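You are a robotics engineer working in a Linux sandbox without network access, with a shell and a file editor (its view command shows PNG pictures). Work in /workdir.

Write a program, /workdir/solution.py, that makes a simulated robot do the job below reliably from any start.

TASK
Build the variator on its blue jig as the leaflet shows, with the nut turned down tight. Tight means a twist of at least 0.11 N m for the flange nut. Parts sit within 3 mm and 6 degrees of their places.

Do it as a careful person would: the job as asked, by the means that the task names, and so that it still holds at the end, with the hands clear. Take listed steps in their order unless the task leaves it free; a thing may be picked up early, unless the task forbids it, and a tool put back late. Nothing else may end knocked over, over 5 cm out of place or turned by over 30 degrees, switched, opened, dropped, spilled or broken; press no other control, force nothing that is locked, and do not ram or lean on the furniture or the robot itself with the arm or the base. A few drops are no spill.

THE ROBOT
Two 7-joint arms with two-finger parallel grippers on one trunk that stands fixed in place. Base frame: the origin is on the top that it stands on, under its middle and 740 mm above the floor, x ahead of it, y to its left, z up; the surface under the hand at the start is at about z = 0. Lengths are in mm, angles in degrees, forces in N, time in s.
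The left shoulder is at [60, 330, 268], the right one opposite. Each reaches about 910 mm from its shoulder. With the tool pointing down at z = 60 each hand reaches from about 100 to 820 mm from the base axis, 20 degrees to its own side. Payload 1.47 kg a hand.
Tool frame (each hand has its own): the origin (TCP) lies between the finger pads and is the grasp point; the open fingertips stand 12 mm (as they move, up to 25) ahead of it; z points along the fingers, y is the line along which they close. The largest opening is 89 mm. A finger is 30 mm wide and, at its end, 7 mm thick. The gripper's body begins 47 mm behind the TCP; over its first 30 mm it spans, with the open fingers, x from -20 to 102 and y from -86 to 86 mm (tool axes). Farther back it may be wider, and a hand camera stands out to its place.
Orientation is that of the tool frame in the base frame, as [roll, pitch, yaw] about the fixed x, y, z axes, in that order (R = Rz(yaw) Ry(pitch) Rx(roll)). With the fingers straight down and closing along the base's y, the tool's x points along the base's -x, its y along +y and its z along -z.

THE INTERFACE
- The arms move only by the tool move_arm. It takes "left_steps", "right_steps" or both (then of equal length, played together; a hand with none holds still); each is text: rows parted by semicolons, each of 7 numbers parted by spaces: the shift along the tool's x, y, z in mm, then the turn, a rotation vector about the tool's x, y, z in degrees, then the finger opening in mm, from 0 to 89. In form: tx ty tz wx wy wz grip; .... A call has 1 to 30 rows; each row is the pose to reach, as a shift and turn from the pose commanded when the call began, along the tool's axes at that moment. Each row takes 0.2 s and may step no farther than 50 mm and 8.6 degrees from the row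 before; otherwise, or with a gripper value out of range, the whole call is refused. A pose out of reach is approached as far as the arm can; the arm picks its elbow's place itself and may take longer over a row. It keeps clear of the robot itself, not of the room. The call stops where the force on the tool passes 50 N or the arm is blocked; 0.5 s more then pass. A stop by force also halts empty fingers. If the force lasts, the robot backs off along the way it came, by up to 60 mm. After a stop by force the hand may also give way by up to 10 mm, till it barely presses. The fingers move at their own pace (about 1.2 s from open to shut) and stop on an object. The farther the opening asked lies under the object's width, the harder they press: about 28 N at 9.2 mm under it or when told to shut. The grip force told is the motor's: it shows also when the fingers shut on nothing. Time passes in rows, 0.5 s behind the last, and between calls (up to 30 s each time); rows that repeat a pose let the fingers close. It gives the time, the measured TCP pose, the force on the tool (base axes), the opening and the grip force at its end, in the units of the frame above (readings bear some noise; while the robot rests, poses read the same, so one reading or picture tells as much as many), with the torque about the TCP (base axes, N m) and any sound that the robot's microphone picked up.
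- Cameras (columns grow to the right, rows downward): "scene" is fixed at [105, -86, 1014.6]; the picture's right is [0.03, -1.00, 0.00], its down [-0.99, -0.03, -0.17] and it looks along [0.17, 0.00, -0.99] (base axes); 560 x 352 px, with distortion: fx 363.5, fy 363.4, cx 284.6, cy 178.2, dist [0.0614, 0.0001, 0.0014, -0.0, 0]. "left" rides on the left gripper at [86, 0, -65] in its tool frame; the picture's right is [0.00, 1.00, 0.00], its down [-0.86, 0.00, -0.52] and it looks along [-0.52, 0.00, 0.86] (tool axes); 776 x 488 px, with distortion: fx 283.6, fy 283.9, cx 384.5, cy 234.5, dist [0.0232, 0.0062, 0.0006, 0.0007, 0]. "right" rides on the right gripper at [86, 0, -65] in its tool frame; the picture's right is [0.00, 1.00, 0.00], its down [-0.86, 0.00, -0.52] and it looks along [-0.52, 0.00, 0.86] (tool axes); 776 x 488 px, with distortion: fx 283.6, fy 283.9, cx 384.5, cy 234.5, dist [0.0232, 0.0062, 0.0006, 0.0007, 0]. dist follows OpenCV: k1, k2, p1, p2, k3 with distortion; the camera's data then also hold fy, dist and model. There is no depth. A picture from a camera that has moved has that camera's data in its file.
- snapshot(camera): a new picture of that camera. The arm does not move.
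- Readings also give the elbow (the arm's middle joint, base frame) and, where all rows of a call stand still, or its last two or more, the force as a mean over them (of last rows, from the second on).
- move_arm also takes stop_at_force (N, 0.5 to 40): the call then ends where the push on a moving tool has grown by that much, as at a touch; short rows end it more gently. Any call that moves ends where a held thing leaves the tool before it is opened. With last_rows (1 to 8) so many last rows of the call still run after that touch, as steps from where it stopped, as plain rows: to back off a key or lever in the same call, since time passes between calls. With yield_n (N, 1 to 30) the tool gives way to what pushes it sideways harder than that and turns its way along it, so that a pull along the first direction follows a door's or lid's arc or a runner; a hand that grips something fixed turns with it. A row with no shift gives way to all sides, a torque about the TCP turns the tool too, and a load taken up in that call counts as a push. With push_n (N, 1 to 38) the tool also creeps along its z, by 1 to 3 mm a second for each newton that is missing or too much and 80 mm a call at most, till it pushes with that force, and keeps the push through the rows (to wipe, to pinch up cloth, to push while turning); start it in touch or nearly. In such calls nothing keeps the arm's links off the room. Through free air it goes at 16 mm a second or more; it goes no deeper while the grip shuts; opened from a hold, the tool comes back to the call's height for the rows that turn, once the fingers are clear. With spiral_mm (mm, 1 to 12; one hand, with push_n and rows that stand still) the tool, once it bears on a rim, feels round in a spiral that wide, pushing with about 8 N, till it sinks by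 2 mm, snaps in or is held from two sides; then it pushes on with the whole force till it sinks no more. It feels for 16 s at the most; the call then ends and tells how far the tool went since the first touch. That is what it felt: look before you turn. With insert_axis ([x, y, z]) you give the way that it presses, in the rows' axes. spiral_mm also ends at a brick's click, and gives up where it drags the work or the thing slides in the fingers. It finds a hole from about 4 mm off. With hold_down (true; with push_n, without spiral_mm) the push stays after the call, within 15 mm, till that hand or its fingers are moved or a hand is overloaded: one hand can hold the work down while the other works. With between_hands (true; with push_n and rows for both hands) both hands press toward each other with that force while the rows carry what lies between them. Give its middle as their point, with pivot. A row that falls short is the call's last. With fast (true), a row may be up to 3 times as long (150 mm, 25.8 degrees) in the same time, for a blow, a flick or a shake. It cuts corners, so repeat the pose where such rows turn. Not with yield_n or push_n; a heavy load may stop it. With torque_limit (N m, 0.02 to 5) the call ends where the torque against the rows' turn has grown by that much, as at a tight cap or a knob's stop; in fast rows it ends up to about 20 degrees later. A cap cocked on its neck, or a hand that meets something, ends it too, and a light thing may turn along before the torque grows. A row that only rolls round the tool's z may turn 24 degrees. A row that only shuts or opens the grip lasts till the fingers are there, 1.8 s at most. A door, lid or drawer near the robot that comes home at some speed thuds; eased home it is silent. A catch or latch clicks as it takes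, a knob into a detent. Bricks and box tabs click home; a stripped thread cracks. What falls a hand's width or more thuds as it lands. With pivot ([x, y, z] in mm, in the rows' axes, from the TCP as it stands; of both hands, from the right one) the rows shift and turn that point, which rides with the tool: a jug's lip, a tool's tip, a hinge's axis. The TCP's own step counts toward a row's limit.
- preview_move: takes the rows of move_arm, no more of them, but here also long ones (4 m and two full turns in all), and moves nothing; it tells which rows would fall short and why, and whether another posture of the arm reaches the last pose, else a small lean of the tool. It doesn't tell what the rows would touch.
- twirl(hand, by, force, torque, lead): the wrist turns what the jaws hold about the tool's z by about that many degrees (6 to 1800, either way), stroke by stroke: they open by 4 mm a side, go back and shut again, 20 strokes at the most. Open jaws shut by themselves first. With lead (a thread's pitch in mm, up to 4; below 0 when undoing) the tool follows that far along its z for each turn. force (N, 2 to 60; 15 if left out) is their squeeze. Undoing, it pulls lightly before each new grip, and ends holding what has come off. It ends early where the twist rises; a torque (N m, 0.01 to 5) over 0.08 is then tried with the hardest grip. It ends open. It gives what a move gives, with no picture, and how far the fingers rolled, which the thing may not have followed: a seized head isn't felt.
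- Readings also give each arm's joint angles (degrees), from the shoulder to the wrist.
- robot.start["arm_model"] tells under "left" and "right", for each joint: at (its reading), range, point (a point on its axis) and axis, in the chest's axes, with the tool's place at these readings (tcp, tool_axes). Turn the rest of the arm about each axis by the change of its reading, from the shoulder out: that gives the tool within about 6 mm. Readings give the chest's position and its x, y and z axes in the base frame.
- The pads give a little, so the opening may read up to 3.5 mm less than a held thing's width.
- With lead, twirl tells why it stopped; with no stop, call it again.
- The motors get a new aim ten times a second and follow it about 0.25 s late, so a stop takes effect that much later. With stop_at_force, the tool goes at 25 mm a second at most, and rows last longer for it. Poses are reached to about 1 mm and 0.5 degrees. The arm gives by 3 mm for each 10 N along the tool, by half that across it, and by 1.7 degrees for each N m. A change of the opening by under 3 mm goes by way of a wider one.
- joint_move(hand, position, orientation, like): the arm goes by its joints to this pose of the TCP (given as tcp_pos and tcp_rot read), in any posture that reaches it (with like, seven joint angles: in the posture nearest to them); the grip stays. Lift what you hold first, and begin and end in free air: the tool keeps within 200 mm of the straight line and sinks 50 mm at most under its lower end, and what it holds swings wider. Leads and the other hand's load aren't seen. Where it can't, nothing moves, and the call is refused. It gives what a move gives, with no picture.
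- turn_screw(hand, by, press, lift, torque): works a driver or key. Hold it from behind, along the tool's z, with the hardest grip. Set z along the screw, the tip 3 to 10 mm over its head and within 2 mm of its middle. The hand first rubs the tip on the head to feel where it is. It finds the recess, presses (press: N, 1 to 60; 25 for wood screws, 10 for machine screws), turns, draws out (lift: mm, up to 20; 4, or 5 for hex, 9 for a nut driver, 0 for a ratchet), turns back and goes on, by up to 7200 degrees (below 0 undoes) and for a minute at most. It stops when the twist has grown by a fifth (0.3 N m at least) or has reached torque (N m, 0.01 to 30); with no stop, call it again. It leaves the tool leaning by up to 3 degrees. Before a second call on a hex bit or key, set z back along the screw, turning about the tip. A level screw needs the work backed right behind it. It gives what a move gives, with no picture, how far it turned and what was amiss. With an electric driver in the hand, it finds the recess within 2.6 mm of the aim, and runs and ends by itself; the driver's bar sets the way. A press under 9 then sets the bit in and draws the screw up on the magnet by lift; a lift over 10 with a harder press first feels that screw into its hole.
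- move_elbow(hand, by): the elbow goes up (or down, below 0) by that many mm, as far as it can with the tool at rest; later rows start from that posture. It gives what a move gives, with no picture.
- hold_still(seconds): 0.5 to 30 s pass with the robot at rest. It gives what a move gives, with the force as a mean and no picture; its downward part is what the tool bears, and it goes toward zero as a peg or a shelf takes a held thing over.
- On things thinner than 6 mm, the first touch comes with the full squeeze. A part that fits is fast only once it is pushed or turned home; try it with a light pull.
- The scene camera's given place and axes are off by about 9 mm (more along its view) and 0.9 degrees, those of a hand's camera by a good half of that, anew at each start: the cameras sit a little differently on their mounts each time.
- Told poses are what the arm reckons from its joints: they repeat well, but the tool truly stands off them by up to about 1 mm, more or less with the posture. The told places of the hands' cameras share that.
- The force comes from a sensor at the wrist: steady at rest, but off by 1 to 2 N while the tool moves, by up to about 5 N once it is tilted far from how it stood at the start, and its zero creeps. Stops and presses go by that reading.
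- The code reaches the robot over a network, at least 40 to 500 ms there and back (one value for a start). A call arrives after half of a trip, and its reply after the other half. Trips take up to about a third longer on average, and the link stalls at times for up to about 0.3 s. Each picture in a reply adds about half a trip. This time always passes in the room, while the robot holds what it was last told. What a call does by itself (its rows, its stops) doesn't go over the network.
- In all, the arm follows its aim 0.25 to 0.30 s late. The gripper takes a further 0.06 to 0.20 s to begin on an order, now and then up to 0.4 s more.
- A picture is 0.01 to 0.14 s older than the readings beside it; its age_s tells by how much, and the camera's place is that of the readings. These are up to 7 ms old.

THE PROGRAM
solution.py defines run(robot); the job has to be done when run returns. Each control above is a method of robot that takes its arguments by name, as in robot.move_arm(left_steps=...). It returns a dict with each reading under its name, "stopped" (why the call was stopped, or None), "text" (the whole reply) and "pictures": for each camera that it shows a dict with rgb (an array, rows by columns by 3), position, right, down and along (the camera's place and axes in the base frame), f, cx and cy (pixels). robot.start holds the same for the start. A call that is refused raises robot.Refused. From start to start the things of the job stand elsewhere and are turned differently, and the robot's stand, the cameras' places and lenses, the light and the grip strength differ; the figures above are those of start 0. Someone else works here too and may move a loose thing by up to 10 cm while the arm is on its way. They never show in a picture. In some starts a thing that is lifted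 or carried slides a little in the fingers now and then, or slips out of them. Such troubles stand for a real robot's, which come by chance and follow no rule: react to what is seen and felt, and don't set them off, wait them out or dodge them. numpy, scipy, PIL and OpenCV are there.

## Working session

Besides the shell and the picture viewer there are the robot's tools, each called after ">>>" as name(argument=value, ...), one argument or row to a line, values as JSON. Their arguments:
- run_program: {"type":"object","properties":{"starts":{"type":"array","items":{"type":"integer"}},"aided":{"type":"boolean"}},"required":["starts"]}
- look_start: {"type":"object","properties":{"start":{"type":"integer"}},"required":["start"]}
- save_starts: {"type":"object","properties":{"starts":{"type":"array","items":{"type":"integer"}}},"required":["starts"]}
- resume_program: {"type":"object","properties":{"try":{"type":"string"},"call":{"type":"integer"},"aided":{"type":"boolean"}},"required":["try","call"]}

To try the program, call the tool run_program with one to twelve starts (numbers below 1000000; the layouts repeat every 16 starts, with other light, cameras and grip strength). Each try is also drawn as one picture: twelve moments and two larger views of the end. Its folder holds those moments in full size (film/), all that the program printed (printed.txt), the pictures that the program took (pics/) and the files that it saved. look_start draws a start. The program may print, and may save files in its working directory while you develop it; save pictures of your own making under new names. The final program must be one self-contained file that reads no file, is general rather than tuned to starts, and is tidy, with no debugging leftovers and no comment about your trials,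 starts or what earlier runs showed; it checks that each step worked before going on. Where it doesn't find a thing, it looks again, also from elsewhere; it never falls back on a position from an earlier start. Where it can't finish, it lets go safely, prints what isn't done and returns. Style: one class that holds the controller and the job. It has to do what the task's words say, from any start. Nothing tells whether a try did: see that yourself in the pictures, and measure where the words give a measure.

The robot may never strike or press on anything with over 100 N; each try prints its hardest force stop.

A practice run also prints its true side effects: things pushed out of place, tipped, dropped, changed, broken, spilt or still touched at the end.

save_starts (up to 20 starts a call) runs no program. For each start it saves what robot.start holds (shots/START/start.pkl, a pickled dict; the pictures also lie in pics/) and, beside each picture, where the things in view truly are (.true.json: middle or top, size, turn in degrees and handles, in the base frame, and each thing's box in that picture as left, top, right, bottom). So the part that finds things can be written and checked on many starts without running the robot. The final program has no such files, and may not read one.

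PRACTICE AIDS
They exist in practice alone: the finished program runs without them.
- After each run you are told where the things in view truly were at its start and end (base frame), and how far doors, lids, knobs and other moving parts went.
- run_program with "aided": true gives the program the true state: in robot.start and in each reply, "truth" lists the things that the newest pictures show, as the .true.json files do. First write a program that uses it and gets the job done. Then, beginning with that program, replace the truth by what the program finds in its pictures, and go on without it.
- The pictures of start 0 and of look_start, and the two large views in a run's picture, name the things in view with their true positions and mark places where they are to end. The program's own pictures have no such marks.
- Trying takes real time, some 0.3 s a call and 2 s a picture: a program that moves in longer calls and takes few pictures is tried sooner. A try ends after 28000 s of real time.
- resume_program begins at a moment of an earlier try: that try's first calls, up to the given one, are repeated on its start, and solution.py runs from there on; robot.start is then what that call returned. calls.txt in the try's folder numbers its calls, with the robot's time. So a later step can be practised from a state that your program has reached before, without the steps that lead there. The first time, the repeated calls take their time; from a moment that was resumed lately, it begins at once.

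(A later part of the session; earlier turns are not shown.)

```bash
cd /workdir/dev && sed -n 265,502p p7_builder.py
```

```text
            self.loose += find_parts(views, self.room, "roller", STEPS.count("roller"), self.known())

    def take_stock(self, views, wanted=None):
        """Lists the parts still to be fitted, a wanted kind first so that it is not taken for another."""
        self.loose, needed = [], STEPS[len(self.fitted) - 1:]
        for kind in sorted((kind for kind in SEARCH_ORDER if kind in needed), key=lambda kind: kind != wanted):
            self.loose += find_parts(views, self.room, kind, needed.count(kind), self.known())
        return any(part.kind == wanted for part in self.loose)

    def look_down_at(self, spot):
        """Two pictures of a spot, from above and from the side."""
        views = []
        for hand in sorted(HANDS, key=lambda hand: hand in self.parked):
            reach = bearing(spot - self.arms[hand].points[0])
            self.take_over(hand)
            for angle, back, lean in ((180, 20, -15), (90, 90, -15), (270, 90, -15), (180, 120, 0), (0, 90, -15),
                                      (215, 210, 15), (145, 210, 15), (180, 240, 20), (45, 210, 15), (315, 210, 15)):
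                axes = downward(reach + angle, lean)
                eye = at_height(spot, 240) - spin(reach + angle)[:, 0] * back
                if len(views) < 2 and self.travel(hand, (eye - axes @ CAMERA, axes)):
                    views.append(self.look(hand))
            if len(views) == 2:
                break
        return views

    def spot(self, kind, views, area=None, only_certain=True):
        """Notes the likeliest part of a kind that the views show besides the known ones; tells whether there is one."""
        missed = [part for part in self.phantoms if part.kind == kind]
        known = self.known() + [a for a, b in itertools.combinations(missed, 2) if apart(a.pose[0], b.pose[0]) < 15]
        parts = [part for tumbled in (False, True) if views
                 for part in find_parts(views, self.room, kind, 1, known, area, tumbled)]
        self.note("SEEK", kind, len(views), *[x for p in parts for x in (middle(kind, p.pose), p.pose[1][:, 2], p.merit)])  # DEV
        parts = [part for part in parts if is_certain(part, self.room) or not only_certain]
        self.loose += sorted(parts, key=lambda part: part.merit + 0.05 * (tilt_of(kind, part.pose[1]) < 20))[-1:]
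        return bool(parts)

    def seek(self, kind, near=None, views=(), maybe_seated=False):
        """Looks for a part that is not where it was: round a spot, on its seat, all over the table and in its corners."""
        views, room = list(views), self.room
        if near is not None:
            distance = apart(map_points(0), near)
            if self.spot(kind, views, distance < 120):
                return True
            views += self.look_down_at(near)
            if self.spot(kind, views, distance < 200):
                return True
        if maybe_seated and kind == STEPS[len(self.fitted) - 1] and kind not in ("guide", "nut"):
            if any(self.is_seated(kind, view) for view in self.look_down_at(self.fitted[0].pose[0])):
                return True
        area = room.table if kind == "roller" else room.own
        views += [view for hand in HANDS for view in self.look_about(hand)]
        if self.spot(kind, views, area):
            return True
        front = room.leaflet[0] - 30
        for corner in ((front, room.left - 80), (50, 165), (50, -165), (200, room.wall + 100), (front, room.wall + 100)):
            views += self.look_down_at(at_height(corner, 0))
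        return self.spot(kind, views, area, only_certain=False) or (bool(views) and self.take_stock(views, kind))

    # ------------------------------------------------------------ planning

    def plan(self, parts, goals):
        """The best part, hand and grip with which one of the goals for that grip can be reached, or None."""
        options = []
        for part in parts:
            for grip in grips(part.kind, part.pose):
                grip.goals = goals(grip)
                if not grip.goals:
                    continue
                spheres = placed_spheres(grip.tool, grip.opening)
                column = min((side_gap(spheres[:, :3], foot) - spheres[:, 3]).min() for foot in FEET[:2])
                gap = min(self.things_gap(spheres, part), self.room_gap(spheres), column - SELF_MARGIN + self.leeway)
                for hand in HANDS:
                    if gap > 0.3 and not any(other == hand and is_alike(tool, grip.tool) for other, tool in self.failed):
                        far = max(0, apart(grip.tool[0], self.arms[hand].points[0]) - 450) / 25
                        cost = grip.cost + 3 * max(0, 8 - gap) + far + 4 * (hand in self.parked)
                        options.append((cost + grip.goals[0].cost, hand, grip, part))
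        best, feasible = None, 0
        for cost, hand, grip, part in sorted(options, key=first):
            if best and (cost > best.cost or feasible > 12):
                break
            taking = self.postures(hand, [hovering(grip.tool), grip.tool], grip.opening)
            putting = self.reachable(hand, grip, grip.goals) if taking else []
            if putting:
                feasible += 1
                cost += taking[0][0] + putting[0][0] - grip.goals[0].cost
                if not best or cost < best.cost:
                    best = Record(cost=cost, hand=hand, grip=grip, part=part)
        if best:  # DEV
            self.note("PLAN", best.part.kind, goals.__name__, best.hand, best.cost, best.grip.tool[0], bearing(-best.grip.tool[1][:, 0]), np.degrees(np.arcsin(-best.grip.tool[1][2, 0])))  # DEV
        return best

    def reachable(self, hand, grip, goals, enough=3):
        """The first few goals that the hand reaches with a part in this grip: (cost, goal), best first."""
        found = []
        for goal in goals[:16]:
            if len(found) < enough and (goal.base or self.things_gap(placed_spheres(goal.tool, grip.opening)) > 8):
                postures = self.postures(hand, [hovering(goal.tool, 0, grip), goal.tool], grip.opening)
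                found += [(goal.cost + cost, goal) for cost, _ in postures[:1]]
        return sorted(found, key=first)

    def free_seats(self, kind):
        base, places = seats(kind)
        base, taken = self.last_fitted(base), [middle(kind, thing.pose) for thing in self.fitted if thing.kind == kind]
        return base, [place for place in places
                      if all(apart(centre, middle(kind, compose(base.pose, place))) > 12 for centre in taken)]

    def seat_goals(self, grip):
        """The tool poses that bring a part in this grip to a free seat."""
        if not grip.direct:
            return []
        base, places = self.free_seats(grip.kind)
        goals = []
        for place in places:
            tool = compose(raised(compose(base.pose, place), RELEASE.get(grip.kind, 0)), invert(grip.hold))
            goals.append(Record(tool=tool, base=base, place=place, cost=abs(wrap(bearing(tool[1][:, 0]))) / 60))
        return sorted(goals, key=lambda goal: goal.cost)

    def free_spots(self):
        """Some places on bare wood, in easy reach and well away from everything."""
        points = map_points(0, 10).reshape(-1, 3)
        jig = self.fitted[0].pose[0]
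        points = points[(apart(points, jig) > 130) & (apart(points, jig) < 260) & (points[:, 0] > 200)]
        bodies = [body for thing in self.known() for body in blocks_of(thing.kind, thing.pose)]
        room = np.min([side_gap(points, body) for body in bodies] + [map_value(self.room.bare, points)], 0)
        worth = np.minimum(room, 70) - apart(points, at_height((320, jig[1] / 2), 0)) / 10
        spots = []
        for point in points[np.argsort(-worth)]:
            if len(spots) < 3 and all(apart(point, spot) > 70 for spot in spots):
                spots.append(point)
        return spots

    def table_goals(self, grip):
        """The tool poses that set a part in this grip on a free spot, the right way up or, for the nut, halfway there."""
        stances = []
        for lean in (0, 10, -15, 20, -25, 30, -30, -45, -60, -70):
            tool = np.zeros(3), downward(0, lean)
            pose = compose(tool, grip.hold)
            low = min(underside(grip.kind, pose), fingertips(tool, grip.width)[:, 2].min() - 1)
            drop, tilt = underside(grip.kind, pose) - low, tilt_of(grip.kind, pose[1])
            halfway = grip.kind == "nut" and abs(tilt - NUT_ON_SIDE) < 13
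            if drop < 7 and (halfway or tilt < {"roller": 22, "nut": 35}.get(grip.kind, 8)):
                stances.append((2 * drop + tilt / 2 + abs(lean) / 10 + (lean / 25) ** 2,
                                at_height(-middle(grip.kind, pose), -low), tool[1]))
        if not stances:
            return []
        cost, offset, axes = min(stances, key=lambda stance: stance[0])
        return [Record(tool=(spot + spin(heading) @ offset, spin(heading) @ axes), base=None, spot=spot, cost=cost + rank + k)
                for k, heading in enumerate((180, 225, 135, 270, 90)) for rank, spot in enumerate(self.spots)]

    # ------------------------------------------------------------ taking and setting down

    def hover(self, hand, tool, grip=None):
        """Goes to where the camera looks down on a pose that the tool is to reach next."""
        self.park(HANDS[hand == "right"])
        onward = [hovering(tool, 0, grip), tool]
        leads = (60, 30, 0) if abs(tool[1][2, 2]) > 0.95 else (0,)
        return any(self.travel(hand, hovering(tool, ahead, grip), onward) for ahead in leads)

    def sight(self, views, part, span):
        """Measures a loose part anew and tells whether it is there."""
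        kind, others = part.kind, neighbours(self.known(part), part.pose[0])
        poses = [centred(kind, middle(kind, part.pose), spin(angle) @ part.pose[1]) for angle in (0, -10, 10)]
        merit, pose = search(views, kind, poses, span, others)
        if kind == "roller" or (kind == "guide" and len(views) > 1):
            stances = resting_poses(kind, middle(kind, pose), [underside(kind, pose)], tumbled=True)
            rival = search(views, kind, stances, 4, others)
            pose = rival[1] if rival[0] > merit + 0.06 else pose
        turns = SHAPES[kind].period > 0 or abs(pose[1][2, 2]) < 0.9
        level = underside(kind, pose) < 2 or side_gap(pose[0], blocks_of("jig", self.fitted[0].pose)[0]) < 0
        rise = 0 if len(views) == 1 else 0.2 if level else 1.5
        pose = refine(views, kind, pose, [1, 1, rise, 0, 0, 3 * turns], others)
        merit = score(views[-1:], kind, pose, others=others)[0] + credit(self.room, kind, pose)
        self.note("sight", kind, middle(kind, pose), bearing(pose[1][:, 0]), merit, show=(views[-1], [(kind, pose)], others))  # DEV
        if not is_plausible(views[-1:], kind, pose, merit + 0.1 * (len(views) > 1)):
            return False
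        part.pose = pose
        return True

    def forget(self, part):
        """Drops a part from the list of loose ones. Searches pass over a place where that has happened twice."""
        self.loose = [other for other in self.loose if other is not part]
        self.phantoms.append(part)

    def follow(self, plan):
        """Lets the planned grip follow the part's newly measured pose; tells whether it is still much the same."""
        old, kind = plan.grip, plan.part.kind
        plan.grip = min((grip for grip in grips(kind, plan.part.pose) if grip.direct == old.direct), default=None,
                        key=lambda grip: length(turn_vector(grip.tool[1].T @ old.tool[1]))
                        + length(middle(kind, grip.hold) - middle(kind, old.hold)))
        return (plan.grip is not None and is_alike(plan.grip.tool, old.tool)
                and abs(plan.grip.hold[1][:, 2] @ old.hold[1][:, 2]) > 0.9)

    def approach(self, plan):
        """Brings the open fingers round a part, looking twice on the way."""
        hand, part, views = plan.hand, plan.part, []
        self.move(hand, opening=plan.grip.opening)
        if not self.hover(hand, plan.grip.tool):
            self.failed.append((hand, plan.grip.tool))
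            return False
        for span in (7, 2):
            view, tool = self.look(hand), plan.grip.tool
            if is_shown(view, part.kind, part.pose, neighbours(self.known(part), part.pose[0])):
                views.append(view)
                if not self.sight(views, part, span):
                    self.lift(hand)
                    self.forget(part)
                    self.seek(part.kind, part.pose[0], [view])
                    return False
            if not views:
                break
            if not self.follow(plan):
                self.note("REPLAN", part.kind)  # DEV
                self.lift(hand)
                return False
            tool = plan.grip.tool
            clear = blocks_of(part.kind, part.pose)[0].top - fingertips(tool, 17)[:, 2].min()
            way = [hovering(tool)] * (span == 7) + [raised(aloof(tool), clear + 28)]
            if not all(self.move(hand, pose, stop_at_force=6) for pose in way):
                break
        else:
            if self.move(hand, aloof(tool), stop_at_force=4) and apart(aloof(tool)[0], tool[0]):
                self.move(hand, tool, step=3, stop_at_force=4)
            if length(self.tool(hand)[0] - tool[0]) < 2.2:
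                return True
        self.note("BLOCKED", self.tool(hand)[0] - tool[0])  # DEV
        self.failed.append((hand, tool))
        self.lift(hand)
        return False

    def take(self, plan):
        hand, part = plan.hand, plan.part
        if not self.approach(plan):
            return False
        grip = plan.grip
        if SHAPES[part.kind].height < 7:  # the fingers ride over a flat part unless their tips are on the table
            self.move(hand, raised(grip.tool, -3.5), step=0.7, stop_at_force=2)
        self.move(hand, opening=grip.width - 12)
        tool = self.tool(hand)
```

```bash
cd /workdir/dev && cat p1_geometry.py p2_shapes.py p3_vision.py
```

```text
"""Builds the variator on its jig with a two-armed robot.

Lengths are in mm, angles in degrees. A pose is a pair (position, rotation matrix).
"""
import itertools
from operator import itemgetter
from types import SimpleNamespace as Record

import cv2
import numpy as np
from scipy import ndimage
from scipy.optimize import least_squares
from scipy.spatial.transform import Rotation

HANDS = ("right", "left")
AHEAD, LEFT, UP = np.eye(3)
first = itemgetter(0)


# ---------------------------------------------------------------- geometry

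def turn(vector):
    """The rotation matrix of a rotation vector."""
    return Rotation.from_rotvec(np.array(vector, float), degrees=True).as_matrix()


def turn_vector(matrix):
    return Rotation.from_matrix(matrix).as_rotvec(degrees=True)


def spin(angle):
    return turn(UP * angle)


def bearing(vector):
    return np.degrees(np.arctan2(vector[1], vector[0]))


def wrap(angle, period=360.0):
    return (angle + period / 2) % period - period / 2


def length(vectors):
    return np.linalg.norm(vectors, axis=-1)


def unit(vectors):
    return vectors / (length(vectors)[..., None] + 1e-12)


def apart(a, b):
    """The distance of points as seen from above."""
    return length(np.asarray(a)[..., :2] - np.asarray(b)[..., :2])


def at_height(point, z):
    return np.array([point[0], point[1], z], float)


def downward(heading, lean=0.0):
    """Tool axes with the fingers down and the camera looking toward the heading.

    A lean over 0 swings the fingertips toward the heading and lowers the camera.
    """
    return spin(heading) @ turn(-LEFT * lean) @ np.diag([-1.0, 1.0, -1.0])


def compose(a, b):
    return a[0] + a[1] @ b[0], a[1] @ b[1]


def invert(pose):
    return -pose[1].T @ pose[0], pose[1].T


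def raised(pose, by):
    return pose[0] + UP * by, pose[1]


def place_points(pose, points):
    return points @ pose[1].T + pose[0]


def block(centre, top, radius=0.0, half=(0, 0), axes=np.eye(3)):
    return Record(centre=at_height(centre, 0), top=top, radius=radius, half=np.array(half, float), axes=axes)


def rounded_gap(excess):
    """The distance from a box, given how far a point lies beyond it along each axis; below 0 inside it."""
    return length(np.maximum(excess, 0)) + np.minimum(excess.max(-1), 0)


def side_gap(points, body):
    return rounded_gap(abs(((points - body.centre) @ body.axes)[..., :2]) - body.half) - body.radius


def block_gap(points, body):
    return rounded_gap(np.stack([side_gap(points, body), points[..., 2] - body.top], -1))


# ---------------------------------------------------------------- the parts
# Each shape stands on z = 0 of its own frame. Edges are rows of a point and a tangent;
# "sides" are cylinders (radius, foot, top), whose outline depends on the view.

def ring(radius, z, centre=(0, 0)):
    a = np.linspace(0, 2 * np.pi, int(np.clip(radius * 5, 16, 84)), endpoint=False)
    return np.c_[centre[0] + radius * np.cos(a), centre[1] + radius * np.sin(a), z + 0 * a,
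                 -np.sin(a), np.cos(a), 0 * a]


def path(*corners, pitch=1.5):
    rows = []
    for a, b in itertools.pairwise(np.array(corners, float)):
        count = max(1, int(length(b - a) / pitch))
        share = (np.arange(count)[:, None] + 0.5) / count
        rows.append(np.c_[a + share * (b - a), np.tile(unit(b - a), (count, 1))])
    return np.vstack(rows)


def prism(corners, foot, top, pitch=1.5):
    loops = [path(*[(x, y, z) for x, y in corners + corners[:1]], pitch=pitch) for z in (foot, top)]
    return np.vstack(loops + [path((x, y, foot), (x, y, top), pitch=pitch) for x, y in corners])


def repeated(edges, times):
    return np.vstack([(edges.reshape(-1, 3) @ spin(360 * k / times).T).reshape(-1, 6) for k in range(times)])


def folded(x, y, times):
    """Coordinates along and across the nearest of so many equally spaced spokes."""
    angle = wrap(np.arctan2(y, x), 2 * np.pi / times)
    return np.hypot(x, y) * np.cos(angle), np.hypot(x, y) * np.abs(np.sin(angle))


def tube(radii, height, tone):
    """The radii are those of the rings on its end faces, from the outer wall to the bore."""
    return Record(radius=radii[0], height=height, period=0, tone=tone, mark=(height, *radii),
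                  sides=[(radii[0], 0, height)], edges=np.vstack([ring(r, z) for r in radii for z in (0, height)]),
                  solid=lambda x, y, z, r: (r < radii[0]) & (r > radii[-1]))


def jig_shape():
    corners = [(45, 60), (-45, 60), (-45, -60), (45, -60)]
    screws = [ring(4.45, 8.5, (x, y)) for x in (-36, 36) for y in (-51, 51)]
    return Record(radius=50, height=79, period=180, sides=[(15, 8, 16), (7.5, 16, 62), (6, 64, 77)],
                  edges=np.vstack([prism(corners, 0, 7.6, 5), ring(15, 16), ring(7.5, 62), ring(4.6, 79)] + screws),
                  solid=lambda x, y, z, r: ((abs(x) < 45) & (abs(y) < 60) & (z < 7.6)) | ((r < 15) & (z < 16))
                  | ((r < 7.5) & (z < 62)) | (r < np.minimum(6, 83.6 - z)))


def pulley_shape():
    """A rib lies along x; the roller channels lie 30 degrees to either side of it."""
    def solid(x, y, z, r):
        along, across = folded(x, y, 3)
        return (((r > 12.3) & (r < 17) & (z < 22)) | ((r > 44.2) & (r < 47) & (z > 10) & (z < 28))
                | ((r > 17) & (r < 50) & (z < 10)) | ((r < 45) & (along > 31) & (across < 6) & (z < 18))
                | ((r < 45) & (along > 35) & (across < 2)))

    rib = [path((43, 2, 32), (35, 2, 32), (35, -2, 32), (43, -2, 32)),
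           path((41, 6, 18), (31, 6, 18), (31, -6, 18), (41, -6, 18))]
    walls = [(path((20, y, 14.3), (40, y, 14.3), pitch=4).reshape(-1, 3) @ spin(30).T).reshape(-1, 6) for y in (-9, 9)]
    return Record(radius=50, height=33, period=120, tone="plain", mark=(22, 17, 14), sides=[(47, 12, 28)], solid=solid,
                  edges=np.vstack([ring(50, 10), ring(47, 28), ring(44.2, 27.3), ring(17, 22), ring(14, 22),
                                   repeated(np.vstack(rib), 3), repeated(np.vstack(walls), 6)]))


def ramp_shape():
    """A notch lies along x."""
    def solid(x, y, z, r):
        along, across = folded(x, y, 3)
        plate = (r < 43) & (z < 13 - r / 4) & (z > 10.7 - r / 4) & ~((along > 30.6) & (across < 6.6))
        return np.where(r < 18.4, (r > 7.6) & (z > 6) & (r + z < 38), plate)

    rim = ring(43, 2.3)
    notch = path((42.4, 6.6, 2.3), (30.6, 6.6, 5.2), (30.6, -6.6, 5.2), (42.4, -6.6, 2.3))
    return Record(radius=43, height=21, period=120, tone="plain", mark=(2, 43), sides=[(18.4, 9, 19.5)], solid=solid,
                  edges=np.vstack([rim[folded(*rim[:, :2].T, 3)[1] > 7], repeated(notch, 3), ring(7.6, 21),
                                   ring(18.4, 19.6)]))


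def guide_shape():
    """The slot opens toward x."""
    corners = [(-6, -6), (6, -6), (6, -2.5), (-2.45, -2.5), (-2.45, 2.5), (6, 2.5), (6, 6), (-6, 6)]
    return Record(radius=8.5, height=18, period=360, tone="dark", mark=(10,), sides=[], edges=prism(corners, 0.3, 17.7),
                  solid=lambda x, y, z, r: (abs(x) < 6) & (abs(y) < 6) & ((abs(y) > 2.5) | (x < -2.45)))


def nut_shape():
    """A corner lies along x."""
    corners = [tuple(spin(a)[:2, 0] * 10.8) for a in range(0, 360, 60)]
    return Record(radius=11.8, height=13, period=60, tone="plain", mark=(13, 10, 6.3), sides=[],
                  edges=np.vstack([prism(corners, 2.3, 13), ring(6.3, 13), ring(6.3, 0), ring(11.9, 0.2), ring(11.9, 2)]),
                  solid=lambda x, y, z, r: (r > 6.3) & np.where(z < 2, r < 11.6, folded(y, x, 6)[0] < 9.35))


def batten_shape():
    ridges = [path((x, -115, 13), (x, 115, 13), pitch=12) for x in (-11.8, -7.4, 7.4, 11.8)]
    return Record(radius=117, height=13, period=180, sides=[],
                  edges=np.vstack([prism([(22, 115), (-22, 115), (-22, -115), (22, -115)], 0, 8, 6)] + ridges),
                  solid=lambda x, y, z, r: (abs(x) < 22) & (abs(y) < 115) & ((z < 8) | (abs(abs(x) - 9.6) < 2.2)))


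SHAPES = {
    "jig": jig_shape(),
    "batten": batten_shape(),
    "spacer": tube((16.7, 8.45), 6, "plain"),
    "bush": tube((11.9, 8.5), 40, "plain"),
    "pulley": pulley_shape(),
    "roller": tube((9, 6, 3.1), 14, "blue"),
    "ramp": ramp_shape(),
    "guide": guide_shape(),
    "washer": tube((13.8, 6.85), 4.6, "plain"),
    "nut": nut_shape(),
}


def is_inside(kind, points):
    x, y, z = np.moveaxis(points, -1, 0)
    return (z > 0) & (z < SHAPES[kind].height) & SHAPES[kind].solid(x, y, z, np.hypot(x, y))


def middle(kind, pose):
    return pose[0] + pose[1][:, 2] * SHAPES[kind].height / 2


def centred(kind, centre, axes):
    """The pose of a part with its middle at this place."""
    return centre - axes[:, 2] * SHAPES[kind].height / 2, axes


def blocks_of(kind, pose):
    """Upright blocks with rounded corners that enclose a thing."""
    shape, centre, axis = SHAPES[kind], middle(kind, pose), pose[1][:, 2]
    if kind == "jig":
        return [block(centre, 8, half=(45, 60), axes=pose[1]), block(centre, 16, 15), block(centre, 79, 7.5)]
    if abs(axis[2]) > 0.9 and kind not in ("guide", "batten"):
        return [block(centre, centre[2] + shape.height / 2, shape.radius)]
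    axes = spin(bearing(pose[1][:, 0] if abs(axis[2]) > 0.9 else axis))
    reach = abs((place_points(pose, shape.edges[:, :3]) - centre) @ axes).max(0)
    return [block(centre, centre[2] + reach[2], half=reach[:2], axes=axes)]


# ---------------------------------------------------------------- pictures

WOOD = np.float32([110, 90, 60])


def tip_depth(opening):
    """How far the fingertips stand ahead of the TCP."""
    return np.sqrt(55.0 ** 2 - ((opening - 17) / 2) ** 2) - 29.5


def pack(image):
    return np.int16(np.clip(image, -32, 32) * 1000)


def sample(packed, pixels):
    """A packed image's values at a two-dimensional array of pixel positions."""
    return cv2.remap(packed, pixels.astype(np.float32), None, cv2.INTER_LINEAR) * np.float32(0.001)


def make_view(picture, hand, tool, opening):
    """A picture with its camera, its tones as against the wood's and its fields of edge directions."""
    axes = Rotation.from_matrix(np.array([picture[k] for k in ("right", "down", "along")], float).T).as_matrix()
    told, colours = (np.array(picture["position"], float), axes), picture["rgb"][..., :3] + np.float32(4)
    view = Record(size=np.array(colours.shape[1::-1]), hand=hand, tool=tool, opening=opening, told=told, camera=told,
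                  focal=np.array([picture["f"], picture.get("fy", picture["f"])]),
                  centre=np.array([picture["cx"], picture["cy"]]), dist=picture.get("dist", np.zeros(5)))
    table = np.stack(np.meshgrid(np.arange(50, 490, 6), np.arange(-480, 330, 6), 0), -1)[:, :, 0]
    columns, rows = project(view, table)[in_sight(view, table)].astype(int).T
    wood = np.median(colours[rows, columns] if len(rows) > 100 else colours.reshape(-1, 3), axis=0)
    tones = np.sqrt(cv2.GaussianBlur(colours / wood, (0, 0), 0.6) * WOOD)
    field = edge_field(tones)
    view.tones, view.fields = pack(tones), (pack(field), pack(cv2.GaussianBlur(field, (0, 0), 1.0) * 1.2))
    return view


def shades_at(view, pixels):
    """The colours at these pixels, as multiples of the wood's."""
    return sample(view.tones, pixels) ** 2 / WOOD


def edge_field(tones):
    """At each pixel the edge's strength (up to 1) and its doubled direction, as a vector."""
    gx, gy = (cv2.Sobel(tones, cv2.CV_32F, k, 1 - k, scale=1 / 8) for k in (1, 0))
    xx, xy, yy = (gx * gx).sum(2), (gx * gy).sum(2), (gy * gy).sum(2)
    return np.dstack([xx - yy, 2 * xy]) / (xx + yy + 0.25 ** 2)[..., None]


def remounted(view, mount):
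    """The camera's pose with a shift and a turn on its mount."""
    return compose(view.told, (mount[:3], turn(mount[3:])))


def project(view, points):
    position, axes = view.camera
    local = (points - position) @ axes
    depth = np.maximum(local[..., 2], 1e-3)
    x, y = np.clip(local[..., 0] / depth, -3, 3), np.clip(local[..., 1] / depth, -3, 3)
    k1, k2, p1, p2, k3 = view.dist
    r2 = x * x + y * y
    gain = 1 + r2 * (k1 + r2 * (k2 + r2 * k3))
    return np.stack([x * gain + 2 * p1 * x * y + p2 * (r2 + 2 * x * x),
                     y * gain + 2 * p2 * x * y + p1 * (r2 + 2 * y * y)], -1) * view.focal + view.centre


def in_sight(view, points, margin=3):
    """Which points lie in the picture and not behind the hand's own fingers."""
    pixels = project(view, points)
    seen = ((pixels > margin) & (pixels < view.size - [margin + 1, 50])).all(-1)
    if view.tool is not None:
        eye = place_points(invert(view.tool), view.camera[0])
        ray = place_points(invert(view.tool), points) - eye
        tip = tip_depth(view.opening)
        for out, behind in ((0, -1), (3, -1), (7.5, -1), (13, 7), (20, 24), (30, 30), (42, 36)):
            share = (view.opening / 2 + out - eye[1] * np.sign(ray[..., 1])) / (abs(ray[..., 1]) + 1e-6)
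            x, z = eye[0] + share * ray[..., 0], eye[2] + share * ray[..., 2]
            seen &= ~((share < 1) & (abs(x) < 18) & (z < tip - behind))
    return seen


def visible_edges(view, kind, pose, others=()):
    """The edge points of a part that the camera sees, in the part's frame, and their normals in the picture."""
    shape = SHAPES[kind]
    eye = place_points(invert(pose), view.camera[0])
    edges = [shape.edges]
    for radius, foot, top in shape.sides:
        if apart(eye, UP) > radius * 1.5:
            for side in (-1, 1):
                x, y = spin(bearing(eye) + side * np.degrees(np.arccos(radius / apart(eye, UP))))[:2, 0] * radius
                edges.append(path((x, y, foot), (x, y, top)))
    points, tangents = np.hsplit(np.vstack(edges), 2)
    rays = points[:, None] + unit(eye - points)[:, None] * np.geomspace(0.8, 90, 36)[:, None]
    seen = ~is_inside(kind, rays).any(1)
    for other, place in others:
        seen &= ~is_inside(other, place_points(compose(invert(place), pose), rays)).any(1)
    world = place_points(pose, points)
    along = project(view, world + tangents @ pose[1].T) - project(view, world)
    seen &= in_sight(view, world) & (length(along) > 0.3 * view.focal[0] / length(eye))
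    return points[seen], unit(along[seen])[:, ::-1] * [-1, 1]


def support(view, kind, pose, shifts=np.zeros((1, 3)), others=(), coarse=False):
    """How well the picture's edges follow the part's (up to 1) for each shift, and on how many points."""
    points, normals = visible_edges(view, kind, pose, others)
    if len(points) < 8:
        return np.zeros(len(shifts)), 0
    found = sample(view.fields[coarse], project(view, place_points(pose, points) + shifts[:, None]))
    doubled = np.c_[normals[:, 0] ** 2 - normals[:, 1] ** 2, 2 * normals.prod(1)]
    return (found * doubled).sum(2).mean(1), len(points)


def score(views, kind, pose, shifts=np.zeros((1, 3)), others=(), coarse=False):
    results = [support(view, kind, pose, shifts, others, coarse) for view in views]
    return sum(value * count for value, count in results) / max(20, sum(count for _, count in results))


def match_edges(view, kind, pose, reach, others=()):
    """For each visible edge point the nearest strong edge across it: points, pixels, normals, weights."""
    points, normals = visible_edges(view, kind, pose, others)
    if not len(points):
        return points, normals, normals, np.zeros(0)
    pixels = project(view, place_points(pose, points))
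    steps = np.arange(-reach - 0.5, reach + 0.6, 0.25)
    across = pixels[:, None] + steps[:, None] * normals[:, None]
    profile = sum(sample(view.tones, across + k * normals[:, None, ::-1] * [-1, 1]) for k in (-1, 0, 1)) / 3
    slope, steps = length(profile[:, 4:] - profile[:, :-4]), steps[2:-2]
    slope = ndimage.gaussian_filter1d(slope, 1.5, axis=1, mode="nearest")
    peaks = (slope[:, 1:-1] >= slope[:, :-2]) & (slope[:, 1:-1] > slope[:, 2:])
    merit = peaks * np.sqrt(slope[:, 1:-1]) * np.exp(-(steps[1:-1] / reach) ** 2)
    best, rows = merit.argmax(1) + 1, np.arange(len(points))
    before, peak, after = (slope[rows, best + k] for k in (-1, 0, 1))
    offset = steps[best] + 0.125 * (before - after) / np.minimum(before - 2 * peak + after, -1e-6)
    weights = peaks.any(1) * peak ** 2 / (peak ** 2 + 0.5 ** 2)
    return points, pixels + np.clip(offset, -reach, reach)[:, None] * normals, normals, weights


def misfit(view, match, pose):
    """The robustly weighted distances of a part's edge points from their matches."""
    points, pixels, normals, weights = match
    error = ((project(view, place_points(pose, points)) - pixels) * normals).sum(1) / 0.4
    return np.sign(error) * np.sqrt(weights * np.log1p(error ** 2))


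def refine(views, kind, pose, freedom, others=(), reaches=(3, 2, 1.5), frame=np.eye(3)):
    """Fits a part's pose to the edges; freedom is the likely shift and turn along each axis of the frame."""
    free = np.flatnonzero(freedom)
    centre, axes = middle(kind, pose), pose[1]

    def moved(values):
        change = np.zeros(6)
        change[free] = values * np.array(freedom)[free]
        return centred(kind, centre + frame @ change[:3], turn(frame @ change[3:]) @ axes)

    def residuals(values):
        return np.concatenate([misfit(v, m, moved(values)) for v, m in zip(views, matches)] + [values])

    values = np.zeros(len(free))
    for reach in reaches:
        matches = [match_edges(view, kind, moved(values), reach, others) for view in views]
        values = least_squares(residuals, values, method="lm", xtol=1e-3, ftol=1e-4).x
    return moved(values)


def search(views, kind, poses, span, others=()):
    """The best fit near any of the poses, shifted on the level by up to span: (score, pose)."""
    step = 1.5 * min(length(view.camera[0] - poses[0][0]) for view in views) / views[0].focal[0]
    offsets = np.linspace(-span, span, 1 + 2 * int(np.ceil(span / step)))
    shifts = np.array([(x, y, 0) for x in offsets for y in offsets])
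    rough = []
    for pose in poses:
        scores = score(views, kind, pose, shifts, others, coarse=True)
        rough.append((scores.max(), (pose[0] + shifts[scores.argmax()], pose[1])))
    fits = []
    for _, pose in sorted(rough, key=first, reverse=True)[:3]:
        round_about = SHAPES[kind].period == 0 and abs(pose[1][2, 2]) > 0.9
        pose = refine(views, kind, pose, [2, 2, 0, 0, 0, 0 if round_about else 8], others, (2.5, 1.5))
        fits.append((score(views, kind, pose, others=others)[0], pose))
    return max(fits, key=first)


def fit_mount(views, jig):
    """How the camera truly sits on its hand, and the jig's pose, from pictures of the jig."""
    sights = []
    for view in views:
        view.camera = view.told
        if in_sight(view, jig[0]) and length(view.camera[0] - jig[0]) < 400:
            _, pose = search([view], "jig", [raised(jig, z) for z in range(-18, 19, 6)], 20)
            pose = refine([view], "jig", pose, [3, 3, 6, 1, 1, 2], reaches=(4, 3, 2, 1.5))
            if score([view], "jig", pose)[0] > 0.45:
                sights.append((view, compose(invert(view.told), pose)))
    if len(sights) < 3:
        return None

    def residuals(values):
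        errors = [values[:6] / [5, 5, 5, 0.6, 0.6, 0.6]]
        for view, relative in sights:
            place, axes = compose(remounted(view, values[:6]), relative)
            error = np.r_[place - at_height(values[6:8], 0), turn_vector(axes @ spin(-values[8]))]
            errors.append(error * 400 / length(relative[0]))
        return np.concatenate(errors)

    values = least_squares(residuals, np.r_[np.zeros(6), jig[0][:2], bearing(jig[1][:, 0])], loss="soft_l1").x
    return values[:6], (at_height(values[6:8], 0), spin(values[8]))
```

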